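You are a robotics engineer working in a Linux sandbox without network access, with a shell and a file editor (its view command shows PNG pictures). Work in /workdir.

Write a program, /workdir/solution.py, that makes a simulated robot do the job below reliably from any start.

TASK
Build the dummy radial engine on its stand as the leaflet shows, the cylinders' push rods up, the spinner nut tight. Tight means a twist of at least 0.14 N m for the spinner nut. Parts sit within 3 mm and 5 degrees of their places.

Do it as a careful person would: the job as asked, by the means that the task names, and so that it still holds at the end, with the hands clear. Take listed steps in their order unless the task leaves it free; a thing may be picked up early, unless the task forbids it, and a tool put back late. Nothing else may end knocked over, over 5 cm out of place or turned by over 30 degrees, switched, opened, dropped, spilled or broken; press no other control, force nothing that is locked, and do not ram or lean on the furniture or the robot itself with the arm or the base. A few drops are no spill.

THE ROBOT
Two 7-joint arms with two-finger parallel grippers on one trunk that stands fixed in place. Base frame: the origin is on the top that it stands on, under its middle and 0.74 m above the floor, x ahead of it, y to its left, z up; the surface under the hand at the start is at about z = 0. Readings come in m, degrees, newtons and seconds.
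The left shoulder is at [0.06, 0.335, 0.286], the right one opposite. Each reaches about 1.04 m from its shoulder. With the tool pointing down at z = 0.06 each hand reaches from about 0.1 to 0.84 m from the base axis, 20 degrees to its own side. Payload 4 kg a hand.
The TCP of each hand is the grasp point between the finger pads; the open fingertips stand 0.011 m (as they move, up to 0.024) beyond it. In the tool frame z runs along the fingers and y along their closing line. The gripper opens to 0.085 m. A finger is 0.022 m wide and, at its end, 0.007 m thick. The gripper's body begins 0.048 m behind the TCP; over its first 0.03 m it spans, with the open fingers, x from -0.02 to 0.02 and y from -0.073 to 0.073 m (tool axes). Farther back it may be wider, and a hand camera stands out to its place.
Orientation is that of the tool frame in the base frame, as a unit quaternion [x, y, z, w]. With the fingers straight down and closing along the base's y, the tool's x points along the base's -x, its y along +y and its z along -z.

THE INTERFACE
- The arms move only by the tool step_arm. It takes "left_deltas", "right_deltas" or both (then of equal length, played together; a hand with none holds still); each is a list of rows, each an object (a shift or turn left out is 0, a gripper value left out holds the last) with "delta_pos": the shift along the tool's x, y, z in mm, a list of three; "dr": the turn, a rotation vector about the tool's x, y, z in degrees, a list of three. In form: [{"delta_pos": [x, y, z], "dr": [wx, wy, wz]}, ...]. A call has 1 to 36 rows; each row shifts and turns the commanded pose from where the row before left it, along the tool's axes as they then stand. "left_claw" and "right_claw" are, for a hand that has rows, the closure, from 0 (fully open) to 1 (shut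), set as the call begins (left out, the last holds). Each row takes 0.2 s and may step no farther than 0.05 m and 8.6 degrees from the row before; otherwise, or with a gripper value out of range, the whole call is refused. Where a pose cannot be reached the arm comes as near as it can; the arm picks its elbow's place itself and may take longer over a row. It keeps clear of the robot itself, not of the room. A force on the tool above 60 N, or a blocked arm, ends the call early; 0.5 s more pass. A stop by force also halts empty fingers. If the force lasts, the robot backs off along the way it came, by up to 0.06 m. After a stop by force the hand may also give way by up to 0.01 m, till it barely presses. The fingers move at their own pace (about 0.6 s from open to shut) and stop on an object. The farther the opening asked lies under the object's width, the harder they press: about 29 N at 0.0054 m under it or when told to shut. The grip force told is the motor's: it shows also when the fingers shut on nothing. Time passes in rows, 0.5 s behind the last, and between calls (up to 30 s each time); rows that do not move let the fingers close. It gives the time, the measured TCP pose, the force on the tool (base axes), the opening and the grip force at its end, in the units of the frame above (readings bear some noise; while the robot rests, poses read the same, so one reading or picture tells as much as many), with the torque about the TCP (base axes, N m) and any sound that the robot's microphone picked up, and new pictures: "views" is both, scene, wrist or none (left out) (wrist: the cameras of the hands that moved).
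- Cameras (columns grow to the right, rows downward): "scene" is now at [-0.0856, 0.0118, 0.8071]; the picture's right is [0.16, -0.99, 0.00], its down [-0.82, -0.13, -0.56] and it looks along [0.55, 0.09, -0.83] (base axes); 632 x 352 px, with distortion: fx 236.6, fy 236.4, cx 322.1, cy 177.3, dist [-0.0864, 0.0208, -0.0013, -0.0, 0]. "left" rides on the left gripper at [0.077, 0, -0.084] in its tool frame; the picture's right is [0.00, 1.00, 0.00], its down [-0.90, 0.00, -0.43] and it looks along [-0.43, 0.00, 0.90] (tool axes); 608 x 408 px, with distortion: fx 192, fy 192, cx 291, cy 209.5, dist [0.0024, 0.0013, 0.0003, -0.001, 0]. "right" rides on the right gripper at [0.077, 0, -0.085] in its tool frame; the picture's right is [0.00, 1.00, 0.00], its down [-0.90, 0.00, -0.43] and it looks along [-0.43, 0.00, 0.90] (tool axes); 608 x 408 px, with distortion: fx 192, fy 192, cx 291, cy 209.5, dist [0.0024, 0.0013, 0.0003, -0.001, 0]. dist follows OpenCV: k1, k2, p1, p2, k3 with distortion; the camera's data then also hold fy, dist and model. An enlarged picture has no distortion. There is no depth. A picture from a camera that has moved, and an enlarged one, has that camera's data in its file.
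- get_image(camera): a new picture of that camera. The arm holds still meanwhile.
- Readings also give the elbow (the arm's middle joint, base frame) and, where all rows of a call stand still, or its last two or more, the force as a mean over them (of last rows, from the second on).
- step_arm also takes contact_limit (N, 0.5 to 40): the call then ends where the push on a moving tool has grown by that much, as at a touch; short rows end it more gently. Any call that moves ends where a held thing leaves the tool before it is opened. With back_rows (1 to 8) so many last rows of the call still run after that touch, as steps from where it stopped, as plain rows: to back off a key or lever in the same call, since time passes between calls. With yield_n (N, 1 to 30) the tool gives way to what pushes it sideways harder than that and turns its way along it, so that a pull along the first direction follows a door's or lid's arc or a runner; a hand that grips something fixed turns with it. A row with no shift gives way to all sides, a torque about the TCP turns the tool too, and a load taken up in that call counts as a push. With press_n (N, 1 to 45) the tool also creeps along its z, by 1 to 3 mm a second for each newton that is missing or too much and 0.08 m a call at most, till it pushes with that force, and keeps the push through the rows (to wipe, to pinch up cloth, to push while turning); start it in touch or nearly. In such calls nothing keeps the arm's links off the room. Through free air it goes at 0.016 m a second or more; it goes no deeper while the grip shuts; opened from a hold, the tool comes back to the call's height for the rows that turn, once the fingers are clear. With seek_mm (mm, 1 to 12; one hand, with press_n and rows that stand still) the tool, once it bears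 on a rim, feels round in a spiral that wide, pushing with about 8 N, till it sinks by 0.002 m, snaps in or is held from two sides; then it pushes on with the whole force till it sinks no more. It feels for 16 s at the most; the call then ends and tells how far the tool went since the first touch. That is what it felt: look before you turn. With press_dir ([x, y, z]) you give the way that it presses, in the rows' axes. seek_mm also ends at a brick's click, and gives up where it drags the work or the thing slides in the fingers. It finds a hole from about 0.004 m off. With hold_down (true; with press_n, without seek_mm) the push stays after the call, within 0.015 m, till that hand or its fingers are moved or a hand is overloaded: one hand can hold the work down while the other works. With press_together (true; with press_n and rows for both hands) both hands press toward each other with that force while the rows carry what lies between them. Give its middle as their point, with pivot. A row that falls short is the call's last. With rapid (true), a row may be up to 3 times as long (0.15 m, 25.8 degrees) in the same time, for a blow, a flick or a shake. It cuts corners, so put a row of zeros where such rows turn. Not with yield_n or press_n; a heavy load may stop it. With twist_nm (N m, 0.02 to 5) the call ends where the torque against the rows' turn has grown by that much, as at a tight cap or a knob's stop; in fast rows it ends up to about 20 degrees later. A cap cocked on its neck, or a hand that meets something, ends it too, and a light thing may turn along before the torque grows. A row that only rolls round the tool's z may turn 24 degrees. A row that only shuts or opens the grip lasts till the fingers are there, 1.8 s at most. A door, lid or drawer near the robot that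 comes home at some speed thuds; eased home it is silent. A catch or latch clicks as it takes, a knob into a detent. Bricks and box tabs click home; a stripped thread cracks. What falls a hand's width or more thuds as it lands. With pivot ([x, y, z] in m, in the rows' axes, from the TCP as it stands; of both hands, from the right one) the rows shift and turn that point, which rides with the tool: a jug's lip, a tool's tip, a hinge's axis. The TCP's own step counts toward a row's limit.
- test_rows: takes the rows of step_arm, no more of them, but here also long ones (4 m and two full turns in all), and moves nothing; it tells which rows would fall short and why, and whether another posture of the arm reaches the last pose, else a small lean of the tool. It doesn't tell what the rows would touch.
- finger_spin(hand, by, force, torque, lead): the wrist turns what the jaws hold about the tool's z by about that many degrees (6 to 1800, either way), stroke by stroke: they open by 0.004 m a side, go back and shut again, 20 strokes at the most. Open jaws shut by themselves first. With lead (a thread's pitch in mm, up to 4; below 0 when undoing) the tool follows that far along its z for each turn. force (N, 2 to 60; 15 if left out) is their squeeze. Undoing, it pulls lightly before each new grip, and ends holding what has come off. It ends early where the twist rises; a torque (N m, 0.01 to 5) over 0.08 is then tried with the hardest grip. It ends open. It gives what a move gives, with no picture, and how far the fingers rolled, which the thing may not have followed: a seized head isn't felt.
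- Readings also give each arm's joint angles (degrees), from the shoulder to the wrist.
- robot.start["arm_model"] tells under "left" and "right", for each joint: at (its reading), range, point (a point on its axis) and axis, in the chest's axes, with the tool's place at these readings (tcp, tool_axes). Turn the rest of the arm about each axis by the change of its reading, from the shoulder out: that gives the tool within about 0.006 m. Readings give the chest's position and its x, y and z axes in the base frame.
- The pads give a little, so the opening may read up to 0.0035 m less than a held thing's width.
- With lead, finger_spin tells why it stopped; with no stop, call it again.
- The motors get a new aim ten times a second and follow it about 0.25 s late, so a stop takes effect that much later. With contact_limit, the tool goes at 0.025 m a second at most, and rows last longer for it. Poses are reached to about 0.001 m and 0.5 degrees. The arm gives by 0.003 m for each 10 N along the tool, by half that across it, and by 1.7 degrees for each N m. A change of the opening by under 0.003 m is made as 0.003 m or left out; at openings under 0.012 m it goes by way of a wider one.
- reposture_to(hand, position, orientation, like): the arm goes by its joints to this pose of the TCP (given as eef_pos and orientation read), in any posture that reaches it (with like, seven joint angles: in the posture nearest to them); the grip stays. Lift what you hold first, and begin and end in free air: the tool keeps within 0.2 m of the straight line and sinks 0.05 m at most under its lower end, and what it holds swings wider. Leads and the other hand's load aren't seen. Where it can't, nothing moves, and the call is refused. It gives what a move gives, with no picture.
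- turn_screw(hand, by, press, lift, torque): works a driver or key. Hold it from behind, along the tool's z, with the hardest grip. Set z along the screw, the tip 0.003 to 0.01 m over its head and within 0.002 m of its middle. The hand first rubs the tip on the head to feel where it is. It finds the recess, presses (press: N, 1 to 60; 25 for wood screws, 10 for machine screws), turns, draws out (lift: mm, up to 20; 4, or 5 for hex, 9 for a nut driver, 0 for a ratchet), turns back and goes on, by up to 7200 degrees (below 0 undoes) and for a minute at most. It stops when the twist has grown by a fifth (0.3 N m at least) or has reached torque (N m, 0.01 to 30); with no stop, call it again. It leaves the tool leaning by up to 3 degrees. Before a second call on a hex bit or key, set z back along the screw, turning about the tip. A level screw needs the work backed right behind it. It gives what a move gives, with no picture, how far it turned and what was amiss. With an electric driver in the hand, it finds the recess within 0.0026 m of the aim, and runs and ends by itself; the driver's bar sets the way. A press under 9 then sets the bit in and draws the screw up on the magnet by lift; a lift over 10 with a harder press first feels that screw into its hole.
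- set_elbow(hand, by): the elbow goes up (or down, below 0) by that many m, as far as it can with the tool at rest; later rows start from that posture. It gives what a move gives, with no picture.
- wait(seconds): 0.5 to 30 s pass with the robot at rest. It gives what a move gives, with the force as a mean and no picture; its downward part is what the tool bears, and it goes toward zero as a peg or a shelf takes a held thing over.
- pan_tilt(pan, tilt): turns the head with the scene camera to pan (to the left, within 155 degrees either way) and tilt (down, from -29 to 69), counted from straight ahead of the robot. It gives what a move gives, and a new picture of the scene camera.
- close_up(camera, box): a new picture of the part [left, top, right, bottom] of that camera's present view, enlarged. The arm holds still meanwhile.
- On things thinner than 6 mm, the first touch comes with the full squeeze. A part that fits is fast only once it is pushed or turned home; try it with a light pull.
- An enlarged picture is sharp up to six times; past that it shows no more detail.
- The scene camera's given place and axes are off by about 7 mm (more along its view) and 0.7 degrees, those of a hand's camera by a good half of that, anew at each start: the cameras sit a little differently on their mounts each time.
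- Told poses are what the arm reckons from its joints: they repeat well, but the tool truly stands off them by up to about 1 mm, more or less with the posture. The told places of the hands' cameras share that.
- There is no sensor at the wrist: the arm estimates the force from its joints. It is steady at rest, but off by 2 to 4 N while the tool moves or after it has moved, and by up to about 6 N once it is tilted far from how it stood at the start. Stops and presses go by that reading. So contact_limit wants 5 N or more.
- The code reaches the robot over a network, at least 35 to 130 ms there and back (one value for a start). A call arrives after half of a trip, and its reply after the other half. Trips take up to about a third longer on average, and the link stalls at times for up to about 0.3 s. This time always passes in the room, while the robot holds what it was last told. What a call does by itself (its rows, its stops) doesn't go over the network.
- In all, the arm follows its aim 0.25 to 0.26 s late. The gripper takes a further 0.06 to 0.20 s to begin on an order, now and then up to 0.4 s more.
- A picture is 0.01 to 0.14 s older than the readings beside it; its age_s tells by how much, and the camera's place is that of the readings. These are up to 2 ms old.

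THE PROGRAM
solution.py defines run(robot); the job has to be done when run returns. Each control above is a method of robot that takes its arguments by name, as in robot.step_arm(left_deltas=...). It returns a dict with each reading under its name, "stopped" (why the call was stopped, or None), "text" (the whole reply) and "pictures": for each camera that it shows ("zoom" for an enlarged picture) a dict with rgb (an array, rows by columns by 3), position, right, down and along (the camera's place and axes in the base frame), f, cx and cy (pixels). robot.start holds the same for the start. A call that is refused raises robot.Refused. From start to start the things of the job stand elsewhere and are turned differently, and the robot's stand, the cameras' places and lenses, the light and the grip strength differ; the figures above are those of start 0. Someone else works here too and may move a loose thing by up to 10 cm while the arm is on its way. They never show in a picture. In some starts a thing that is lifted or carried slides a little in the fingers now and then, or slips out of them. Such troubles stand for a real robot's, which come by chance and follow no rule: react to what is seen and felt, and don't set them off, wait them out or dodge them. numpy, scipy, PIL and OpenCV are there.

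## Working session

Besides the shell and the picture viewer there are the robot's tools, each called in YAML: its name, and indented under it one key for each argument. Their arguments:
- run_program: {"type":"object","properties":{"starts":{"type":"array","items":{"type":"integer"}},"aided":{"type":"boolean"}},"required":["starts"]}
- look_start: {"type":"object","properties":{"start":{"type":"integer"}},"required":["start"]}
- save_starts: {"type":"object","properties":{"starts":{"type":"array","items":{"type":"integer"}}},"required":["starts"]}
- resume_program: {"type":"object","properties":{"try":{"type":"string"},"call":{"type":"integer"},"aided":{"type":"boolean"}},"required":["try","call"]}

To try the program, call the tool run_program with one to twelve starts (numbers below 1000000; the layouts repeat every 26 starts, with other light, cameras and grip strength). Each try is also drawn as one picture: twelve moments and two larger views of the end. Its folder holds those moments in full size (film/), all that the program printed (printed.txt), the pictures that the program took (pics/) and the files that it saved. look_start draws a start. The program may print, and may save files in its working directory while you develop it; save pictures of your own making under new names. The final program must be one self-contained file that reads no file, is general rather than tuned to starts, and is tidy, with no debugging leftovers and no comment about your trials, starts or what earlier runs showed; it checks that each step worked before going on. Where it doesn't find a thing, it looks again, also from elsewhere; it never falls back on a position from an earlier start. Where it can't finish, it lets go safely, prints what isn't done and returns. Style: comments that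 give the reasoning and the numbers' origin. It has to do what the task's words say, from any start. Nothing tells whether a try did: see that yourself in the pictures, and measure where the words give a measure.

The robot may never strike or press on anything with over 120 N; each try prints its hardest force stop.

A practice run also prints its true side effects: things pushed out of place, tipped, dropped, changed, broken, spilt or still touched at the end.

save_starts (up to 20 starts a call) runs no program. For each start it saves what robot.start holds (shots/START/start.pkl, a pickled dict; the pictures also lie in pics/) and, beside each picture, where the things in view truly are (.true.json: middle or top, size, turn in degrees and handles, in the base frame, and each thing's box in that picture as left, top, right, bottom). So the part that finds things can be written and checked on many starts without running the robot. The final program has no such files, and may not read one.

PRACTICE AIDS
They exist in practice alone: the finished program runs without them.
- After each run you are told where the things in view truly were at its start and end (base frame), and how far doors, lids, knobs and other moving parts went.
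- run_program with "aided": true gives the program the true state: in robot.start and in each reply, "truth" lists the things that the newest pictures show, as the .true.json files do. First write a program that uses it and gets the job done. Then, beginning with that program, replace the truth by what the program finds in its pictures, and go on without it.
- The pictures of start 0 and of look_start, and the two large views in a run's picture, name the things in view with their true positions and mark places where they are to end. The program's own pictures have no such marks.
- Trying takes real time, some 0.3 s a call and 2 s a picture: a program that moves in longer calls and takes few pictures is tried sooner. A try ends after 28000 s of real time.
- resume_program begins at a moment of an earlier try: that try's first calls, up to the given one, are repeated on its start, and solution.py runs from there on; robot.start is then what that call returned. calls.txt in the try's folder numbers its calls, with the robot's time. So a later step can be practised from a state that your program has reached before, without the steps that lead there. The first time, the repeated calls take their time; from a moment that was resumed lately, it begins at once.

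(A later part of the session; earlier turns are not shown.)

View /workdir/tmp/m.png

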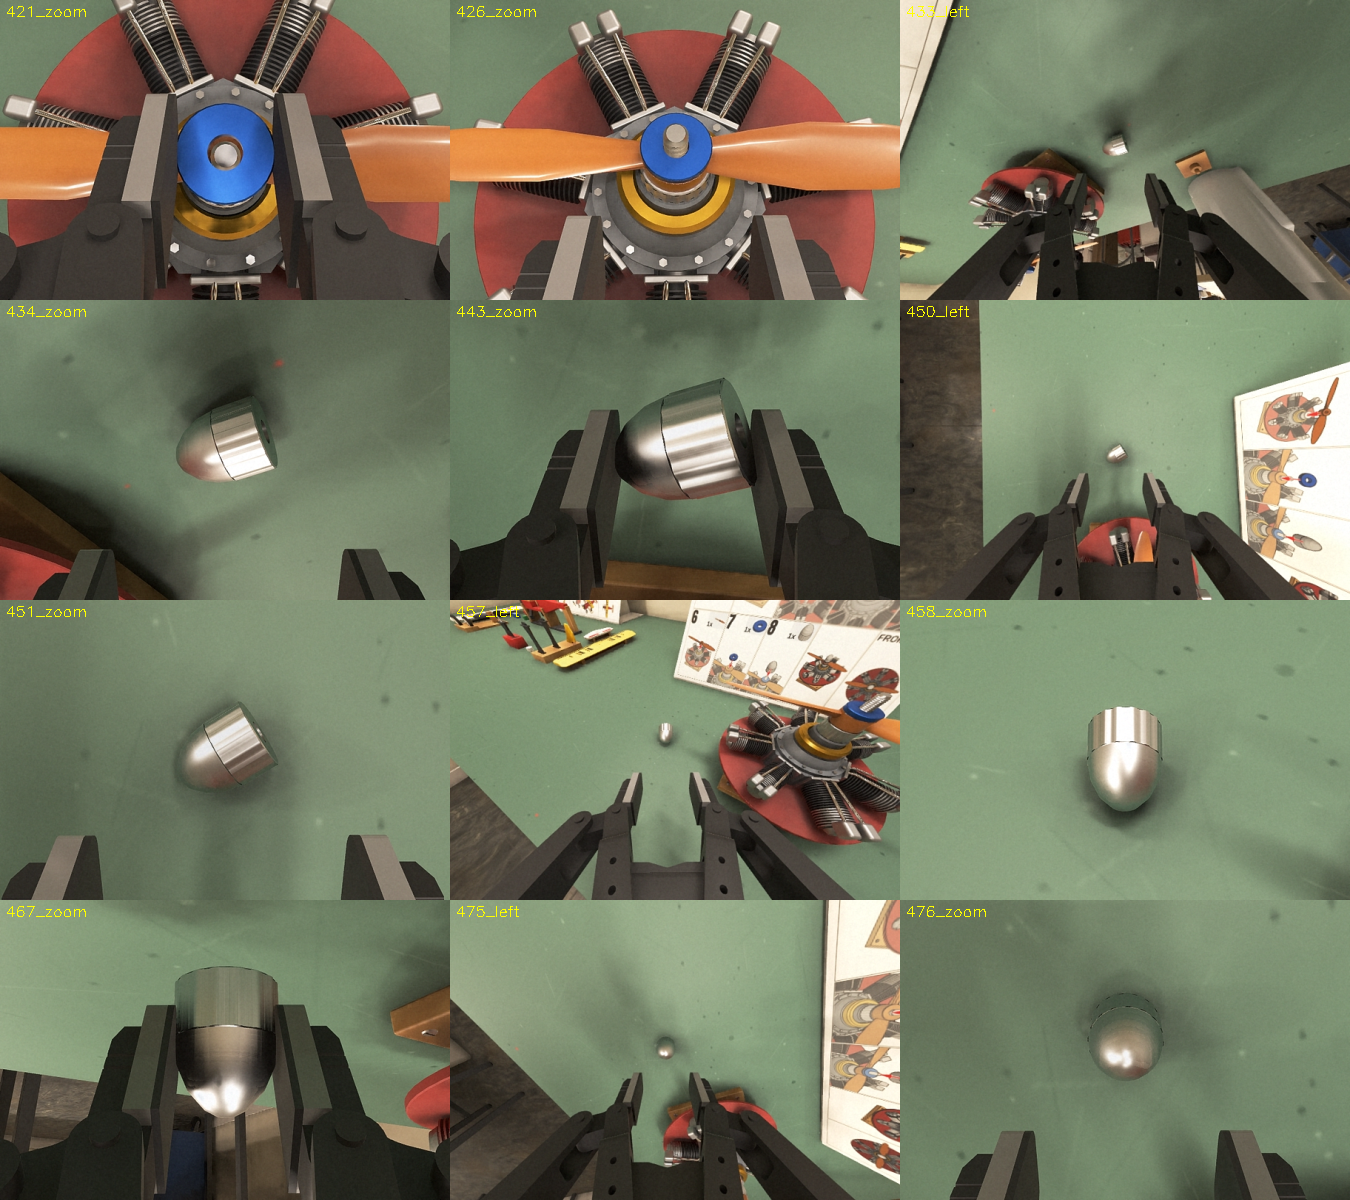

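run_program:
  starts: [350,351,352,353,354,355,356,357,358,359,360,361]

```text
start 350: the program ran to its end; ended at 1123 s after 566 calls; force stops 0; side effects: none; picture: runs/044_start350/film.png
truly, at the start (base frame, m): finned cylinder middle [0.263, -0.409, 0.015], turned 163.0 degrees; finned cylinder middle [0.154, -0.384, 0.015], turned 172.0 degrees; finned cylinder middle [0.316, -0.319, 0.015], turned 94.0 degrees; finned cylinder middle [0.19, -0.132, 0.015], turned 2.0 degrees; finned cylinder middle [0.16, -0.239, 0.015], turned -41.0 degrees; finned cylinder middle [0.32, -0.119, 0.015], turned 55.0 degrees; finned cylinder middle [0.245, -0.315, 0.015], turned 48.0 degrees; crankcase cover middle [0.835, -0.28, 0.015], turned -49.0 degrees; ignition ring middle [0.635, -0.253, 0.005], turned 25.0 degrees; drive hub middle [0.434, -0.088, 0.006], turned 73.0 degrees; wooden propeller middle [0.519, -0.382, 0.006], turned 10.0 degrees; propeller washer middle [0.722, -0.335, 0.016], turned 2.0 degrees; spinner nut middle [0.373, -0.289, 0.013], turned 88.0 degrees; leaflet middle [0.511, 0.076, 0.133], turned -9.0 degrees
truly, at the end (base frame, m): finned cylinder middle [0.393, -0.22, 0.059], turned -167.0 degrees; finned cylinder middle [0.425, -0.259, 0.059], turned -115.0 degrees; finned cylinder middle [0.405, -0.171, 0.059], turned 142.0 degrees; finned cylinder middle [0.507, -0.22, 0.059], turned -13.0 degrees; finned cylinder middle [0.475, -0.259, 0.059], turned -64.0 degrees; finned cylinder middle [0.495, -0.171, 0.059], turned 39.0 degrees; finned cylinder middle [0.45, -0.149, 0.059], turned 90.0 degrees; crankcase cover middle [0.45, -0.207, 0.083], turned -49.0 degrees; ignition ring middle [0.45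, -0.207, 0.087], turned 25.0 degrees; drive hub middle [0.45, -0.207, 0.104], turned 68.0 degrees; wooden propeller middle [0.45, -0.207, 0.116], turned 0.0 degrees; propeller washer middle [0.45, -0.207, 0.124], turned 0.0 degrees; spinner nut middle [0.45, -0.207, 0.143], turned 108.0 degrees
Setback: the fingers missed the drive hub.
Setback: the spinner nut slipped out.
Setback: the cylinder does not go on.
Setback: the spinner nut slipped out.
Setback: the spinner nut slipped out.
The engine is built and its nut is tight.

start 351: the program ran to its end; ended at 1056 s after 488 calls; force stops 0; side effects: none; picture: runs/044_start351/film.png
truly, at the start (base frame, m): finned cylinder middle [0.39, -0.32, 0.015], turned -7.0 degrees; finned cylinder middle [0.193, -0.113, 0.015], turned -163.0 degrees; finned cylinder middle [0.158, -0.362, 0.015], turned -120.0 degrees; finned cylinder middle [0.042, -0.185, 0.015], turned -73.0 degrees; finned cylinder middle [0.338, -0.394, 0.015], turned -170.0 degrees; finned cylinder middle [0.323, -0.223, 0.015], turned 77.0 degrees; finned cylinder middle [0.124, -0.245, 0.015], turned -116.0 degrees; crankcase cover middle [0.658, -0.162, 0.015], turned -149.0 degrees; ignition ring middle [0.898, -0.38, 0.005], turned -106.0 degrees; drive hub middle [0.246, -0.282, 0.006], turned 110.0 degrees; wooden propeller middle [0.644, -0.393, 0.006], turned -2.0 degrees; propeller washer middle [0.615, -0.322, 0.016], turned -10.0 degrees; spinner nut middle [0.796, -0.121, 0.013], turned 153.0 degrees; leaflet middle [0.533, 0.075, 0.133], turned -18.0 degrees
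truly, at the end (base frame, m): finned cylinder middle [0.506, -0.22, 0.059], turned -13.0 degrees; finned cylinder middle [0.424, -0.26, 0.059], turned -116.0 degrees; finned cylinder middle [0.495, -0.171, 0.059], turned 38.0 degrees; finned cylinder middle [0.405, -0.171, 0.059], turned 141.0 degrees; finned cylinder middle [0.393, -0.22, 0.059], turned -167.0 degrees; finned cylinder middle [0.45, -0.149, 0.059], turned 90.0 degrees; finned cylinder middle [0.475, -0.26, 0.059], turned -65.0 degrees; crankcase cover middle [0.45, -0.207, 0.083], turned -143.0 degrees; ignition ring middle [0.45, -0.206, 0.087], turned -107.0 degrees; drive hub middle [0.45, -0.207, 0.104], turned 111.0 degrees; wooden propeller middle [0.45, -0.207, 0.116], turned 0.0 degrees; propeller washer middle [0.45, -0.207, 0.124], turned -11.0 degrees; spinner nut middle [0.45, -0.207, 0.143], turned -72.0 degrees
The engine is built and its nut is tight.

start 352: the program ran to its end; ended at 872 s after 390 calls; force stops 0; side effects: none; picture: runs/044_start352/film.png
truly, at the start (base frame, m): finned cylinder middle [0.665, 0.181, 0.015], turned 166.0 degrees; finned cylinder middle [0.681, 0.358, 0.015], turned 24.0 degrees; finned cylinder middle [0.548, 0.221, 0.015], turned 133.0 degrees; finned cylinder middle [0.48, 0.306, 0.015], turned 81.0 degrees; finned cylinder middle [0.573, 0.115, 0.015], turned -122.0 degrees; finned cylinder middle [0.716, -0.078, 0.015], turned 130.0 degrees; finned cylinder middle [0.793, 0.287, 0.015], turned 101.0 degrees; crankcase cover middle [0.043, 0.179, 0.015], turned -172.0 degrees; ignition ring middle [0.19, 0.216, 0.005], turned 103.0 degrees; drive hub middle [0.547, 0.32, 0.006], turned 126.0 degrees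; wooden propeller middle [0.332, 0.333, 0.006], turned -12.0 degrees; propeller washer middle [0.151, 0.138, 0.016], turned 159.0 degrees; spinner nut middle [0.289, 0.156, 0.013], turned -66.0 degrees; leaflet middle [0.389, -0.122, 0.133], turned 174.0 degrees; washer peg middle [0.151, 0.138, 0.011], turned 159.0 degrees
truly, at the end (base frame, m): finned cylinder middle [0.343, 0.17, 0.059], turned 167.0 degrees; finned cylinder middle [0.457, 0.17, 0.059], turned 13.0 degrees; finned cylinder middle [0.375, 0.21, 0.059], turned 115.0 degrees; finned cylinder middle [0.426, 0.21, 0.059], turned 64.0 degrees; finned cylinder middle [0.354, 0.121, 0.059], turned -142.0 degrees; finned cylinder middle [0.4, 0.098, 0.059], turned -90.0 degrees; finned cylinder middle [0.446, 0.12, 0.059], turned -39.0 degrees; crankcase cover middle [0.4, 0.157, 0.083], turned -172.0 degrees; ignition ring middle [0.4, 0.156, 0.087], turned 103.0 degrees; drive hub middle [0.4, 0.157, 0.104], turned 125.0 degrees; wooden propeller middle [0.4, 0.157, 0.116], turned 0.0 degrees; propeller washer middle [0.4, 0.157, 0.124], turned 156.0 degrees; spinner nut middle [0.4, 0.157, 0.143], turned -75.0 degrees
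The engine is built and its nut is tight.

start 353: the program ran to its end; ended at 936 s after 459 calls; force stops 0; side effects: none; picture: runs/044_start353/film.png
truly, at the start (base frame, m): finned cylinder middle [0.597, 0.201, 0.015], turned -112.0 degrees; finned cylinder middle [0.64, 0.13, 0.015], turned 11.0 degrees; finned cylinder middle [0.46, 0.395, 0.015], turned 161.0 degrees; finned cylinder middle [0.616, 0.414, 0.015], turned -156.0 degrees; finned cylinder middle [0.814, 0.287, 0.015], turned 68.0 degrees; finned cylinder middle [0.742, 0.212, 0.015], turned -120.0 degrees; finned cylinder middle [0.658, 0.321, 0.015], turned -91.0 degrees; crankcase cover middle [0.131, 0.14, 0.015], turned 32.0 degrees; ignition ring middle [0.265, 0.074, 0.005], turned -60.0 degrees; drive hub middle [0.285, 0.263, 0.006], turned -87.0 degrees; wooden propeller middle [0.494, 0.305, 0.006], turned 1.0 degrees; propeller washer middle [0.327, 0.338, 0.016], turned -144.0 degrees; spinner nut middle [0.183, 0.392, 0.013], turned 92.0 degrees; leaflet middle [0.548, -0.025, 0.133], turned -179.0 degrees; washer peg middle [0.327, 0.338, 0.011], turned -144.0 degrees
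truly, at the end (base frame, m): finned cylinder middle [0.496, 0.17, 0.059], turned -39.0 degrees; finned cylinder middle [0.507, 0.219, 0.059], turned 13.0 degrees; finned cylinder middle [0.425, 0.259, 0.059], turned 116.0 degrees; finned cylinder middle [0.393, 0.22, 0.059], turned 167.0 degrees; finned cylinder middle [0.475, 0.259, 0.059], turned 64.0 degrees; finned cylinder middle [0.404, 0.17, 0.059], turned -142.0 degrees; finned cylinder middle [0.45, 0.148, 0.059], turned -90.0 degrees; crankcase cover middle [0.45, 0.207, 0.083], turned 32.0 degrees; ignition ring middle [0.45, 0.207, 0.087], turned -52.0 degrees; drive hub middle [0.45, 0.207, 0.104], turned -68.0 degrees; wooden propeller middle [0.45, 0.207, 0.116], turned 1.0 degrees; propeller washer middle [0.45, 0.207, 0.124], turned -146.0 degrees; spinner nut middle [0.45, 0.207, 0.143], turned -76.0 degrees
Setback: the fingers missed the cylinder.
Setback: the spinner nut slipped out.
Setback: the spinner nut slipped out.
The engine is built and its nut is tight.

start 354: the program ran to its end; ended at 899 s after 418 calls; force stops 0; side effects: none; picture: runs/044_start354/film.png
truly, at the start (base frame, m): finned cylinder middle [0.686, 0.154, 0.015], turned 74.0 degrees; finned cylinder middle [0.573, 0.264, 0.015], turned -14.0 degrees; finned cylinder middle [0.521, 0.057, 0.015], turned 21.0 degrees; finned cylinder middle [0.76, 0.115, 0.015], turned -76.0 degrees; finned cylinder middle [0.609, 0.06, 0.015], turned 167.0 degrees; finned cylinder middle [0.915, 0.3, 0.015], turned 26.0 degrees; finned cylinder middle [0.757, 0.234, 0.015], turned 83.0 degrees; crankcase cover middle [0.218, 0.082, 0.015], turned 159.0 degrees; ignition ring middle [0.329, 0.048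, 0.005], turned 32.0 degrees; drive hub middle [0.056, 0.235, 0.006], turned 139.0 degrees; wooden propeller middle [0.495, 0.334, 0.006], turned -12.0 degrees; propeller washer middle [0.207, 0.318, 0.016], turned 176.0 degrees; spinner nut middle [0.3, 0.182, 0.013], turned -88.0 degrees; leaflet middle [0.525, -0.128, 0.133], turned 175.0 degrees
truly, at the end (base frame, m): finned cylinder middle [0.475, 0.21, 0.059], turned 65.0 degrees; finned cylinder middle [0.496, 0.121, 0.059], turned -39.0 degrees; finned cylinder middle [0.507, 0.17, 0.059], turned 13.0 degrees; finned cylinder middle [0.45, 0.099, 0.059], turned -90.0 degrees; finned cylinder middle [0.393, 0.17, 0.059], turned 167.0 degrees; finned cylinder middle [0.405, 0.121, 0.059], turned -141.0 degrees; finned cylinder middle [0.424, 0.21, 0.059], turned 116.0 degrees; crankcase cover middle [0.45, 0.157, 0.083], turned 160.0 degrees; ignition ring middle [0.45, 0.157, 0.087], turned 32.0 degrees; drive hub middle [0.45, 0.157, 0.104], turned 112.0 degrees; wooden propeller middle [0.45, 0.157, 0.116], turned 1.0 degrees; propeller washer middle [0.45, 0.157, 0.124], turned -179.0 degrees; spinner nut middle [0.45, 0.157, 0.143], turned 72.0 degrees
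The engine is built and its nut is tight.

start 355: the program ran to its end; ended at 815 s after 397 calls; force stops 0; side effects: none; picture: runs/044_start355/film.png
truly, at the start (base frame, m): finned cylinder middle [0.495, -0.312, 0.015], turned 92.0 degrees; finned cylinder middle [0.312, -0.256, 0.015], turned -56.0 degrees; finned cylinder middle [0.179, -0.3, 0.015], turned -131.0 degrees; finned cylinder middle [0.112, -0.061, 0.015], turned -143.0 degrees; finned cylinder middle [0.177, -0.367, 0.015], turned 7.0 degrees; finned cylinder middle [0.14, -0.14, 0.015], turned -92.0 degrees; finned cylinder middle [0.248, -0.165, 0.015], turned 105.0 degrees; crankcase cover middle [0.756, -0.411, 0.015], turned -33.0 degrees; ignition ring middle [0.634, -0.247, 0.005], turned -2.0 degrees; drive hub middle [0.529, -0.091, 0.006], turned 128.0 degrees; wooden propeller middle [0.495, -0.401, 0.006], turned 8.0 degrees; propeller washer middle [0.75, -0.273, 0.016], turned -9.0 degrees; spinner nut middle [0.789, -0.148, 0.013], turned -101.0 degrees; leaflet middle [0.421, 0.059, 0.133], turned 5.0 degrees
truly, at the end (base frame, m): finned cylinder middle [0.45, -0.149, 0.059], turned 90.0 degrees; finned cylinder middle [0.475, -0.259, 0.059], turned -64.0 degrees; finned cylinder middle [0.506, -0.22, 0.059], turned -13.0 degrees; finned cylinder middle [0.393, -0.22, 0.059], turned -167.0 degrees; finned cylinder middle [0.495, -0.171, 0.059], turned 38.0 degrees; finned cylinder middle [0.425, -0.259, 0.059], turned -116.0 degrees; finned cylinder middle [0.404, -0.171, 0.059], turned 141.0 degrees; crankcase cover middle [0.45, -0.207, 0.083], turned -33.0 degrees; ignition ring middle [0.45, -0.207, 0.087], turned -1.0 degrees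; drive hub middle [0.45, -0.207, 0.104], turned 128.0 degrees; wooden propeller middle [0.45, -0.207, 0.116], turned 1.0 degrees; propeller washer middle [0.45, -0.207, 0.124], turned -10.0 degrees; spinner nut middle [0.45, -0.207, 0.143], turned 123.0 degrees
Setback: the fingers missed the cylinder.
The engine is built and its nut is tight.

start 356: the program ran to its end; ended at 992 s after 479 calls; force stops 0; side effects: none; picture: runs/044_start356/film.png
truly, at the start (base frame, m): finned cylinder middle [0.486, 0.425, 0.015], turned 31.0 degrees; finned cylinder middle [0.759, 0.134, 0.015], turned 166.0 degrees; finned cylinder middle [0.697, 0.25, 0.015], turned 143.0 degrees; finned cylinder middle [0.649, 0.171, 0.015], turned -158.0 degrees; finned cylinder middle [0.702, 0.372, 0.015], turned -131.0 degrees; finned cylinder middle [0.849, 0.288, 0.015], turned -71.0 degrees; finned cylinder middle [0.787, 0.277, 0.015], turned -71.0 degrees; crankcase cover middle [0.302, 0.188, 0.015], turned 136.0 degrees; ignition ring middle [0.23, 0.04, 0.005], turned -1.0 degrees; drive hub middle [0.569, 0.2, 0.006], turned 162.0 degrees; wooden propeller middle [0.464, 0.323, 0.006], turned -15.0 degrees; propeller washer middle [0.277, 0.357, 0.016], turned -158.0 degrees; spinner nut middle [0.21, 0.399, 0.013], turned -11.0 degrees; leaflet middle [0.501, -0.074, 0.133], turned -173.0 degrees; washer peg middle [0.277, 0.357, 0.011], turned -158.0 degrees
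truly, at the end (base frame, m): finned cylinder middle [0.507, 0.22, 0.059], turned 13.0 degrees; finned cylinder middle [0.425, 0.259, 0.059], turned 116.0 degrees; finned cylinder middle [0.393, 0.22, 0.059], turned 167.0 degrees; finned cylinder middle [0.404, 0.171, 0.059], turned -141.0 degrees; finned cylinder middle [0.45, 0.149, 0.059], turned -89.0 degrees; finned cylinder middle [0.475, 0.26, 0.059], turned 65.0 degrees; finned cylinder middle [0.496, 0.171, 0.059], turned -38.0 degrees; crankcase cover middle [0.45, 0.207, 0.083], turned 136.0 degrees; ignition ring middle [0.449, 0.207, 0.087], turned -1.0 degrees; drive hub middle [0.45, 0.207, 0.104], turned 160.0 degrees; wooden propeller middle [0.45, 0.207, 0.116], turned 1.0 degrees; propeller washer middle [0.45, 0.207, 0.124], turned -158.0 degrees; spinner nut middle [0.45, 0.207, 0.143], turned 127.0 degrees
Setback: the fingers missed the cylinder.
The engine is built and its nut is tight.

start 357: the program ran to its end; ended at 1292 s after 630 calls; force stops 0; side effects: none; picture: runs/044_start357/film.png
truly, at the start (base frame, m): finned cylinder middle [0.355, -0.283, 0.015], turned -17.0 degrees; finned cylinder middle [0.154, -0.265, 0.015], turned -141.0 degrees; finned cylinder middle [0.071, -0.101, 0.015], turned -156.0 degrees; finned cylinder middle [0.24, -0.083, 0.015], turned 162.0 degrees; finned cylinder middle [0.243, -0.162, 0.015], turned 111.0 degrees; finned cylinder middle [0.259, -0.382, 0.015], turned 94.0 degrees; finned cylinder middle [0.15, -0.183, 0.015], turned 106.0 degrees; crankcase cover middle [0.843, -0.33, 0.015], turned -172.0 degrees; ignition ring middle [0.794, -0.096, 0.005], turned -177.0 degrees; drive hub middle [0.744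, -0.363, 0.006], turned 96.0 degrees; wooden propeller middle [0.467, -0.356, 0.006], turned -179.0 degrees; propeller washer middle [0.644, -0.396, 0.016], turned -35.0 degrees; spinner nut middle [0.672, -0.128, 0.013], turned 22.0 degrees; leaflet middle [0.445, 0.084, 0.133], turned 9.0 degrees; washer peg middle [0.644, -0.396, 0.011], turned -35.0 degrees
truly, at the end (base frame, m): finned cylinder middle [0.507, -0.221, 0.059], turned -13.0 degrees; finned cylinder middle [0.475, -0.259, 0.059], turned -64.0 degrees; finned cylinder middle [0.393, -0.221, 0.059], turned -166.0 degrees; finned cylinder middle [0.404, -0.171, 0.059], turned 141.0 degrees; finned cylinder middle [0.45, -0.149, 0.059], turned 90.0 degrees; finned cylinder middle [0.425, -0.26, 0.059], turned -115.0 degrees; finned cylinder middle [0.496, -0.171, 0.059], turned 38.0 degrees; crankcase cover middle [0.45, -0.207, 0.083], turned -171.0 degrees; ignition ring middle [0.45, -0.206, 0.087], turned -178.0 degrees; drive hub middle [0.45, -0.207, 0.104], turned 96.0 degrees; wooden propeller middle [0.45, -0.208, 0.116], turned 179.0 degrees; propeller washer middle [0.45, -0.208, 0.124], turned -34.0 degrees; spinner nut middle [0.45, -0.207, 0.143], turned -72.0 degrees
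Setback: the cylinder slipped out.
Setback: the cylinder slipped out.
Setback: the cylinder slipped out.
Setback: the drive hub slipped out.
The engine is built and its nut is tight.

start 358: the program ran to its end; ended at 428 s after 257 calls; force stops 0; side effects: none; picture: runs/044_start358/film.png
truly, at the start (base frame, m): finned cylinder middle [0.21, -0.041, 0.015], turned 153.0 degrees; finned cylinder middle [-0.027, -0.197, 0.015], turned -94.0 degrees; finned cylinder middle [0.255, -0.174, 0.015], turned 91.0 degrees; finned cylinder middle [0.103, -0.166, 0.015], turned -178.0 degrees; finned cylinder middle [0.255, -0.318, 0.015], turned 158.0 degrees; finned cylinder middle [0.367, -0.297, 0.015], turned -30.0 degrees; finned cylinder middle [0.179, -0.247, 0.015], turned 112.0 degrees; crankcase cover middle [0.584, -0.101, 0.015], turned -8.0 degrees; ignition ring middle [0.785, -0.233, 0.005], turned -127.0 degrees; drive hub middle [0.586, -0.176, 0.006], turned 65.0 degrees; wooden propeller middle [0.438, -0.365, 0.006], turned 0.0 degrees; propeller washer middle [0.677, -0.261, 0.016], turned -25.0 degrees; spinner nut middle [0.713, -0.085, 0.013], turned -46.0 degrees; leaflet middle [0.499, 0.109, 0.133], turned -14.0 degrees; washer peg middle [0.677, -0.261, 0.011], turned -25.0 degrees
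truly, at the end (base frame, m): finned cylinder middle [0.206, -0.04, 0.015], turned 153.0 degrees; finned cylinder middle [-0.027, -0.197, 0.015], turned -94.0 degrees; finned cylinder middle [0.4, -0.098, 0.059], turned 90.0 degrees; finned cylinder middle [0.042, -0.18, 0.015], turned -178.0 degrees; finned cylinder middle [0.354, -0.121, 0.059], turned 142.0 degrees; finned cylinder middle [0.457, -0.17, 0.059], turned -13.0 degrees; finned cylinder middle [0.179, -0.247, 0.015], turned 112.0 degrees; crankcase cover middle [0.584, -0.101, 0.015], turned -8.0 degrees; ignition ring middle [0.785, -0.233, 0.005], turned -127.0 degrees; drive hub middle [0.586, -0.176, 0.006], turned 65.0 degrees; wooden propeller middle [0.438, -0.365, 0.006], turned 0.0 degrees; propeller washer middle [0.677, -0.261, 0.016], turned -25.0 degrees; spinner nut middle [0.713, -0.085, 0.013], turned -46.0 degrees
Setback: something lies where the cylinder was to be put down.
Setback: something lies where the cylinder was to be put down.
Setback: something lies where the cylinder was to be put down.
Setback: something lies where the cylinder was to be put down.
Setback: something lies where the cylinder was to be put down.
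Setback: something lies where the cylinder was to be put down.
Setback: something lies where the cylinder was to be put down.
Setback: something lies where the cylinder was to be put down.
Setback: something lies where the cylinder was to be put down.
Setback: something lies where the cylinder was to be put down.
Setback: something lies where the cylinder was to be put down.
Setback: something lies where the cylinder was to be put down.
Setback: something lies where the cylinder was to be put down.
Setback: something lies where the cylinder was to be put down.
Setback: something lies where the cylinder was to be put down.
Setback: something lies where the cylinder was to be put down.
Not finished: the cylinder could not be fitted. Still to be fitted: cylinder, cylinder, cylinder, cylinder, cover, ignition ring, drive hub, propeller, washer, spinner nut.

start 359: the program ran to its end; ended at 821 s after 397 calls; force stops 0; side effects: none; picture: runs/044_start359/film.png
truly, at the start (base frame, m): finned cylinder middle [0.64, 0.302, 0.015], turned 53.0 degrees; finned cylinder middle [0.733, 0.102, 0.015], turned 171.0 degrees; finned cylinder middle [0.743, 0.38, 0.015], turned -34.0 degrees; finned cylinder middle [0.849, 0.397, 0.015], turned -114.0 degrees; finned cylinder middle [0.752, 0.279, 0.015], turned -113.0 degrees; finned cylinder middle [0.647, 0.207, 0.015], turned 1.0 degrees; finned cylinder middle [0.563, 0.294, 0.015], turned -139.0 degrees; crankcase cover middle [0.221, 0.18, 0.015], turned 162.0 degrees; ignition ring middle [0.321, 0.372, 0.005], turned -19.0 degrees; drive hub middle [0.112, 0.264, 0.006], turned 74.0 degrees; wooden propeller middle [0.479, 0.396, 0.006], turned 156.0 degrees; propeller washer middle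 [0.172, 0.313, 0.016], turned 171.0 degrees; spinner nut middle [0.19, 0.41, 0.013], turned 90.0 degrees; leaflet middle [0.56, -0.07, 0.133], turned -171.0 degrees; washer peg middle [0.172, 0.313, 0.011], turned 171.0 degrees
truly, at the end (base frame, m): finned cylinder middle [0.475, 0.259, 0.059], turned 64.0 degrees; finned cylinder middle [0.393, 0.22, 0.059], turned 167.0 degrees; finned cylinder middle [0.496, 0.171, 0.059], turned -39.0 degrees; finned cylinder middle [0.425, 0.26, 0.059], turned 116.0 degrees; finned cylinder middle [0.45, 0.148, 0.059], turned -90.0 degrees; finned cylinder middle [0.507, 0.22, 0.059], turned 13.0 degrees; finned cylinder middle [0.404, 0.171, 0.059], turned -142.0 degrees; crankcase cover middle [0.45, 0.207, 0.083], turned 162.0 degrees; ignition ring middle [0.449, 0.207, 0.087], turned -19.0 degrees; drive hub middle [0.45, 0.207, 0.104], turned 73.0 degrees; wooden propeller middle [0.45, 0.207, 0.116], turned -180.0 degrees; propeller washer middle [0.45, 0.207, 0.124], turned 174.0 degrees; spinner nut middle [0.45, 0.207, 0.143], turned 50.0 degrees
The engine is built and its nut is tight.

start 360: the program ran to its end; ended at 893 s after 452 calls; force stops 0; side effects: none; picture: runs/044_start360/film.png
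truly, at the start (base frame, m): finned cylinder middle [0.462, 0.363, 0.015], turned -49.0 degrees; finned cylinder middle [0.516, 0.277, 0.015], turned 17.0 degrees; finned cylinder middle [0.763, 0.204, 0.015], turned 145.0 degrees; finned cylinder middle [0.552, 0.086, 0.015], turned -109.0 degrees; finned cylinder middle [0.621, 0.162, 0.015], turned -129.0 degrees; finned cylinder middle [0.458, 0.05, 0.015], turned 12.0 degrees; finned cylinder middle [0.633, 0.066, 0.015], turned 128.0 degrees; crankcase cover middle [0.13, 0.108, 0.015], turned 173.0 degrees; ignition ring middle [0.104, 0.237, 0.005], turned -8.0 degrees; drive hub middle [0.222, 0.14, 0.006], turned 70.0 degrees; wooden propeller middle [0.232, 0.34, 0.006], turned -13.0 degrees; propeller washer middle [0.19, 0.227, 0.016], turned 147.0 degrees; spinner nut middle [0.275, 0.078, 0.013], turned 40.0 degrees; leaflet middle [0.49, -0.093, 0.133], turned -178.0 degrees; washer peg middle [0.19, 0.227, 0.011], turned 147.0 degrees
truly, at the end (base frame, m): finned cylinder middle [0.445, 0.121, 0.059], turned -38.0 degrees; finned cylinder middle [0.425, 0.209, 0.059], turned 64.0 degrees; finned cylinder middle [0.343, 0.17, 0.059], turned 167.0 degrees; finned cylinder middle [0.4, 0.099, 0.059], turned -90.0 degrees; finned cylinder middle [0.354, 0.121, 0.059], turned -142.0 degrees; finned cylinder middle [0.457, 0.17, 0.059], turned 13.0 degrees; finned cylinder middle [0.375, 0.21, 0.059], turned 116.0 degrees; crankcase cover middle [0.4, 0.157, 0.083], turned -177.0 degrees; ignition ring middle [0.4, 0.157, 0.087], turned -8.0 degrees; drive hub middle [0.4, 0.157, 0.104], turned 70.0 degrees; wooden propeller middle [0.4, 0.157, 0.116], turned 0.0 degrees; propeller washer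 middle [0.4, 0.157, 0.124], turned 141.0 degrees; spinner nut middle [0.4, 0.157, 0.143], turned -74.0 degrees
Setback: the cover slipped out.
Setback: the spinner nut slipped out.
The engine is built and its nut is tight.

start 361: the program ran to its end; ended at 954 s after 438 calls; force stops 0; side effects: none; picture: runs/044_start361/film.png
truly, at the start (base frame, m): finned cylinder middle [0.677, -0.006, 0.015], turned -113.0 degrees; finned cylinder middle [0.7, 0.079, 0.015], turned -175.0 degrees; finned cylinder middle [0.663, 0.2, 0.015], turned 31.0 degrees; finned cylinder middle [0.755, 0.182, 0.015], turned -36.0 degrees; finned cylinder middle [0.724, 0.342, 0.015], turned -50.0 degrees; finned cylinder middle [0.611, 0.091, 0.015], turned 150.0 degrees; finned cylinder middle [0.522, 0.209, 0.015], turned 109.0 degrees; crankcase cover middle [0.215, 0.071, 0.015], turned -170.0 degrees; ignition ring middle [-0.054, 0.3, 0.005], turned -49.0 degrees; drive hub middle [0.407, 0.047, 0.006], turned 95.0 degrees; wooden propeller middle [0.434, 0.331, 0.006], turned 169.0 degrees; propeller washer middle [0.253, 0.285, 0.016], turned 153.0 degrees; spinner nut middle [0.269, 0.158, 0.013], turned 108.0 degrees; leaflet middle [0.378, -0.13, 0.133], turned 178.0 degrees; washer peg middle [0.253, 0.285, 0.011], turned 153.0 degrees
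truly, at the end (base frame, m): finned cylinder middle [0.4, 0.099, 0.059], turned -90.0 degrees; finned cylinder middle [0.343, 0.171, 0.059], turned 167.0 degrees; finned cylinder middle [0.375, 0.21, 0.059], turned 115.0 degrees; finned cylinder middle [0.457, 0.17, 0.059], turned 12.0 degrees; finned cylinder middle [0.446, 0.12, 0.059], turned -39.0 degrees; finned cylinder middle [0.354, 0.121, 0.059], turned -142.0 degrees; finned cylinder middle [0.425, 0.209, 0.059], turned 64.0 degrees; crankcase cover middle [0.4, 0.157, 0.083], turned -170.0 degrees; ignition ring middle [0.4, 0.157, 0.087], turned -46.0 degrees; drive hub middle [0.4, 0.157, 0.104], turned -143.0 degrees; wooden propeller middle [0.4, 0.157, 0.116], turned -179.0 degrees; propeller washer middle [0.4, 0.157, 0.124], turned 153.0 degrees; spinner nut middle [0.4, 0.157, 0.143], turned -125.0 degrees
Setback: the drive hub slipped out.
Setback: the spinner nut slipped out.
The engine is built and its nut is tight.
```

```bash
cd /workdir; cat runs/044_start358/calls.txt | sed -n 140,260p | cut -c1-200 | paste - - - ; ls runs/044_start358/pics/*.png | sed 's/.*\///' | tr '\n' ' '
```

```text
140 250.1 s close_up	141 252.8 s step_arm	142 255.3 s step_arm
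143 256.8 s step_arm	144 258.2 s step_arm	145 259.4 s reposture_to
146 263.4 s reposture_to	147 264.8 s step_arm	148 264.9 s close_up
149 266.8 s step_arm	150 269.4 s wait	151 271.2 s step_arm
152 272.2 s reposture_to	153 273.6 s step_arm	154 273.7 s close_up
155 275.5 s step_arm	156 278.1 s wait	157 279.9 s step_arm
158 280.9 s reposture_to	159 282.3 s step_arm	160 282.4 s close_up
161 284.3 s step_arm	162 286.9 s wait	163 288.7 s step_arm
164 289.8 s reposture_to	165 291.2 s step_arm	166 291.3 s close_up
167 293.2 s step_arm	168 295.8 s wait	169 297.6 s step_arm
170 298.7 s reposture_to	171 300.1 s step_arm	172 300.2 s close_up
173 302.1 s step_arm	174 304.6 s wait	175 306.2 s step_arm
176 307.3 s reposture_to	177 309.1 s step_arm	178 309.2 s close_up
179 310.9 s step_arm	180 313.6 s wait	181 315.4 s step_arm
182 316.4 s reposture_to	183 317.8 s step_arm	184 317.9 s close_up
185 319.9 s step_arm	186 322.5 s wait	187 324.3 s step_arm
188 325.3 s reposture_to	189 326.7 s step_arm	190 326.9 s close_up
191 328.7 s step_arm	192 331.3 s wait	193 333.1 s step_arm
194 334.3 s reposture_to	195 335.7 s step_arm	196 335.8 s close_up
197 337.6 s step_arm	198 340.2 s wait	199 341.9 s step_arm
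200 343.1 s reposture_to	201 344.4 s step_arm	202 344.5 s close_up
203 346.4 s step_arm	204 349.0 s wait	205 350.6 s step_arm
206 351.6 s reposture_to	207 353.0 s step_arm	208 353.1 s close_up
209 355.0 s step_arm	210 357.7 s wait	211 359.3 s step_arm
212 360.3 s reposture_to	213 361.7 s step_arm	214 361.8 s close_up
215 363.7 s step_arm	216 366.3 s wait	217 368.0 s step_arm
218 369.0 s reposture_to	219 370.4 s step_arm	220 370.5 s close_up
221 372.2 s step_arm	222 374.8 s wait	223 376.4 s step_arm
224 377.4 s reposture_to	225 378.8 s step_arm	226 379.0 s close_up
227 380.8 s step_arm	228 383.4 s wait	229 385.0 s step_arm
230 386.0 s reposture_to	231 387.4 s step_arm	232 387.5 s close_up
233 389.4 s step_arm	234 392.0 s wait	235 393.8 s step_arm
236 394.8 s reposture_to	237 396.2 s step_arm	238 396.3 s close_up
239 398.1 s step_arm	240 400.8 s wait	241 402.4 s step_arm
242 403.4 s reposture_to	243 404.8 s step_arm	244 405.0 s close_up
245 406.9 s step_arm	246 407.9 s reposture_to	247 412.4 s reposture_to
248 413.6 s step_arm	249 413.7 s close_up	250 415.9 s step_arm
251 417.1 s step_arm	252 418.1 s step_arm	253 419.5 s step_arm
254 421.5 s reposture_to	255 424.2 s reposture_to	256 426.1 s reposture_to
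257 428.4 s reposture_to		
000_left.png 000_right.png 000_scene.png 001_scene.png 002_scene.png 006_zoom.png 011_zoom.png 014_zoom.png 017_zoom.png 019_zoom.png 022_zoom.png 024_right.png 027_right.png 028_zoom.png 029_zoom.png 030_zoom.png 031_zoom.png 032_zoom.png 034_zoom.png 035_zoom.png 036_zoom.png 037_zoom.png 041_right.png 042_zoom.png 044_right.png 046_zoom.png 047_zoom.png 048_zoom.png 052_scene.png 053_zoom.png 054_scene.png 055_zoom.png 056_zoom.png 062_right.png 063_zoom.png 064_zoom.png 071_right.png 072_zoom.png 078_right.png 079_zoom.png 090_zoom.png 100_zoom.png 107_right.png 108_zoom.png 117_zoom.png 127_zoom.png 134_right.png 135_zoom.png 145_zoom.png 155_zoom.png 162_right.png 163_zoom.png 166_right.png 167_zoom.png 176_zoom.png 183_zoom.png 189_zoom.png 196_zoom.png 203_zoom.png 209_zoom.png 216_zoom.png 222_zoom.png 229_zoom.png 235_zoom.png 242_zoom.png 248_zoom.png 255_zoom.png 261_zoom.png 267_zoom.png 274_zoom.png 280_zoom.png 286_zoom.png 
```

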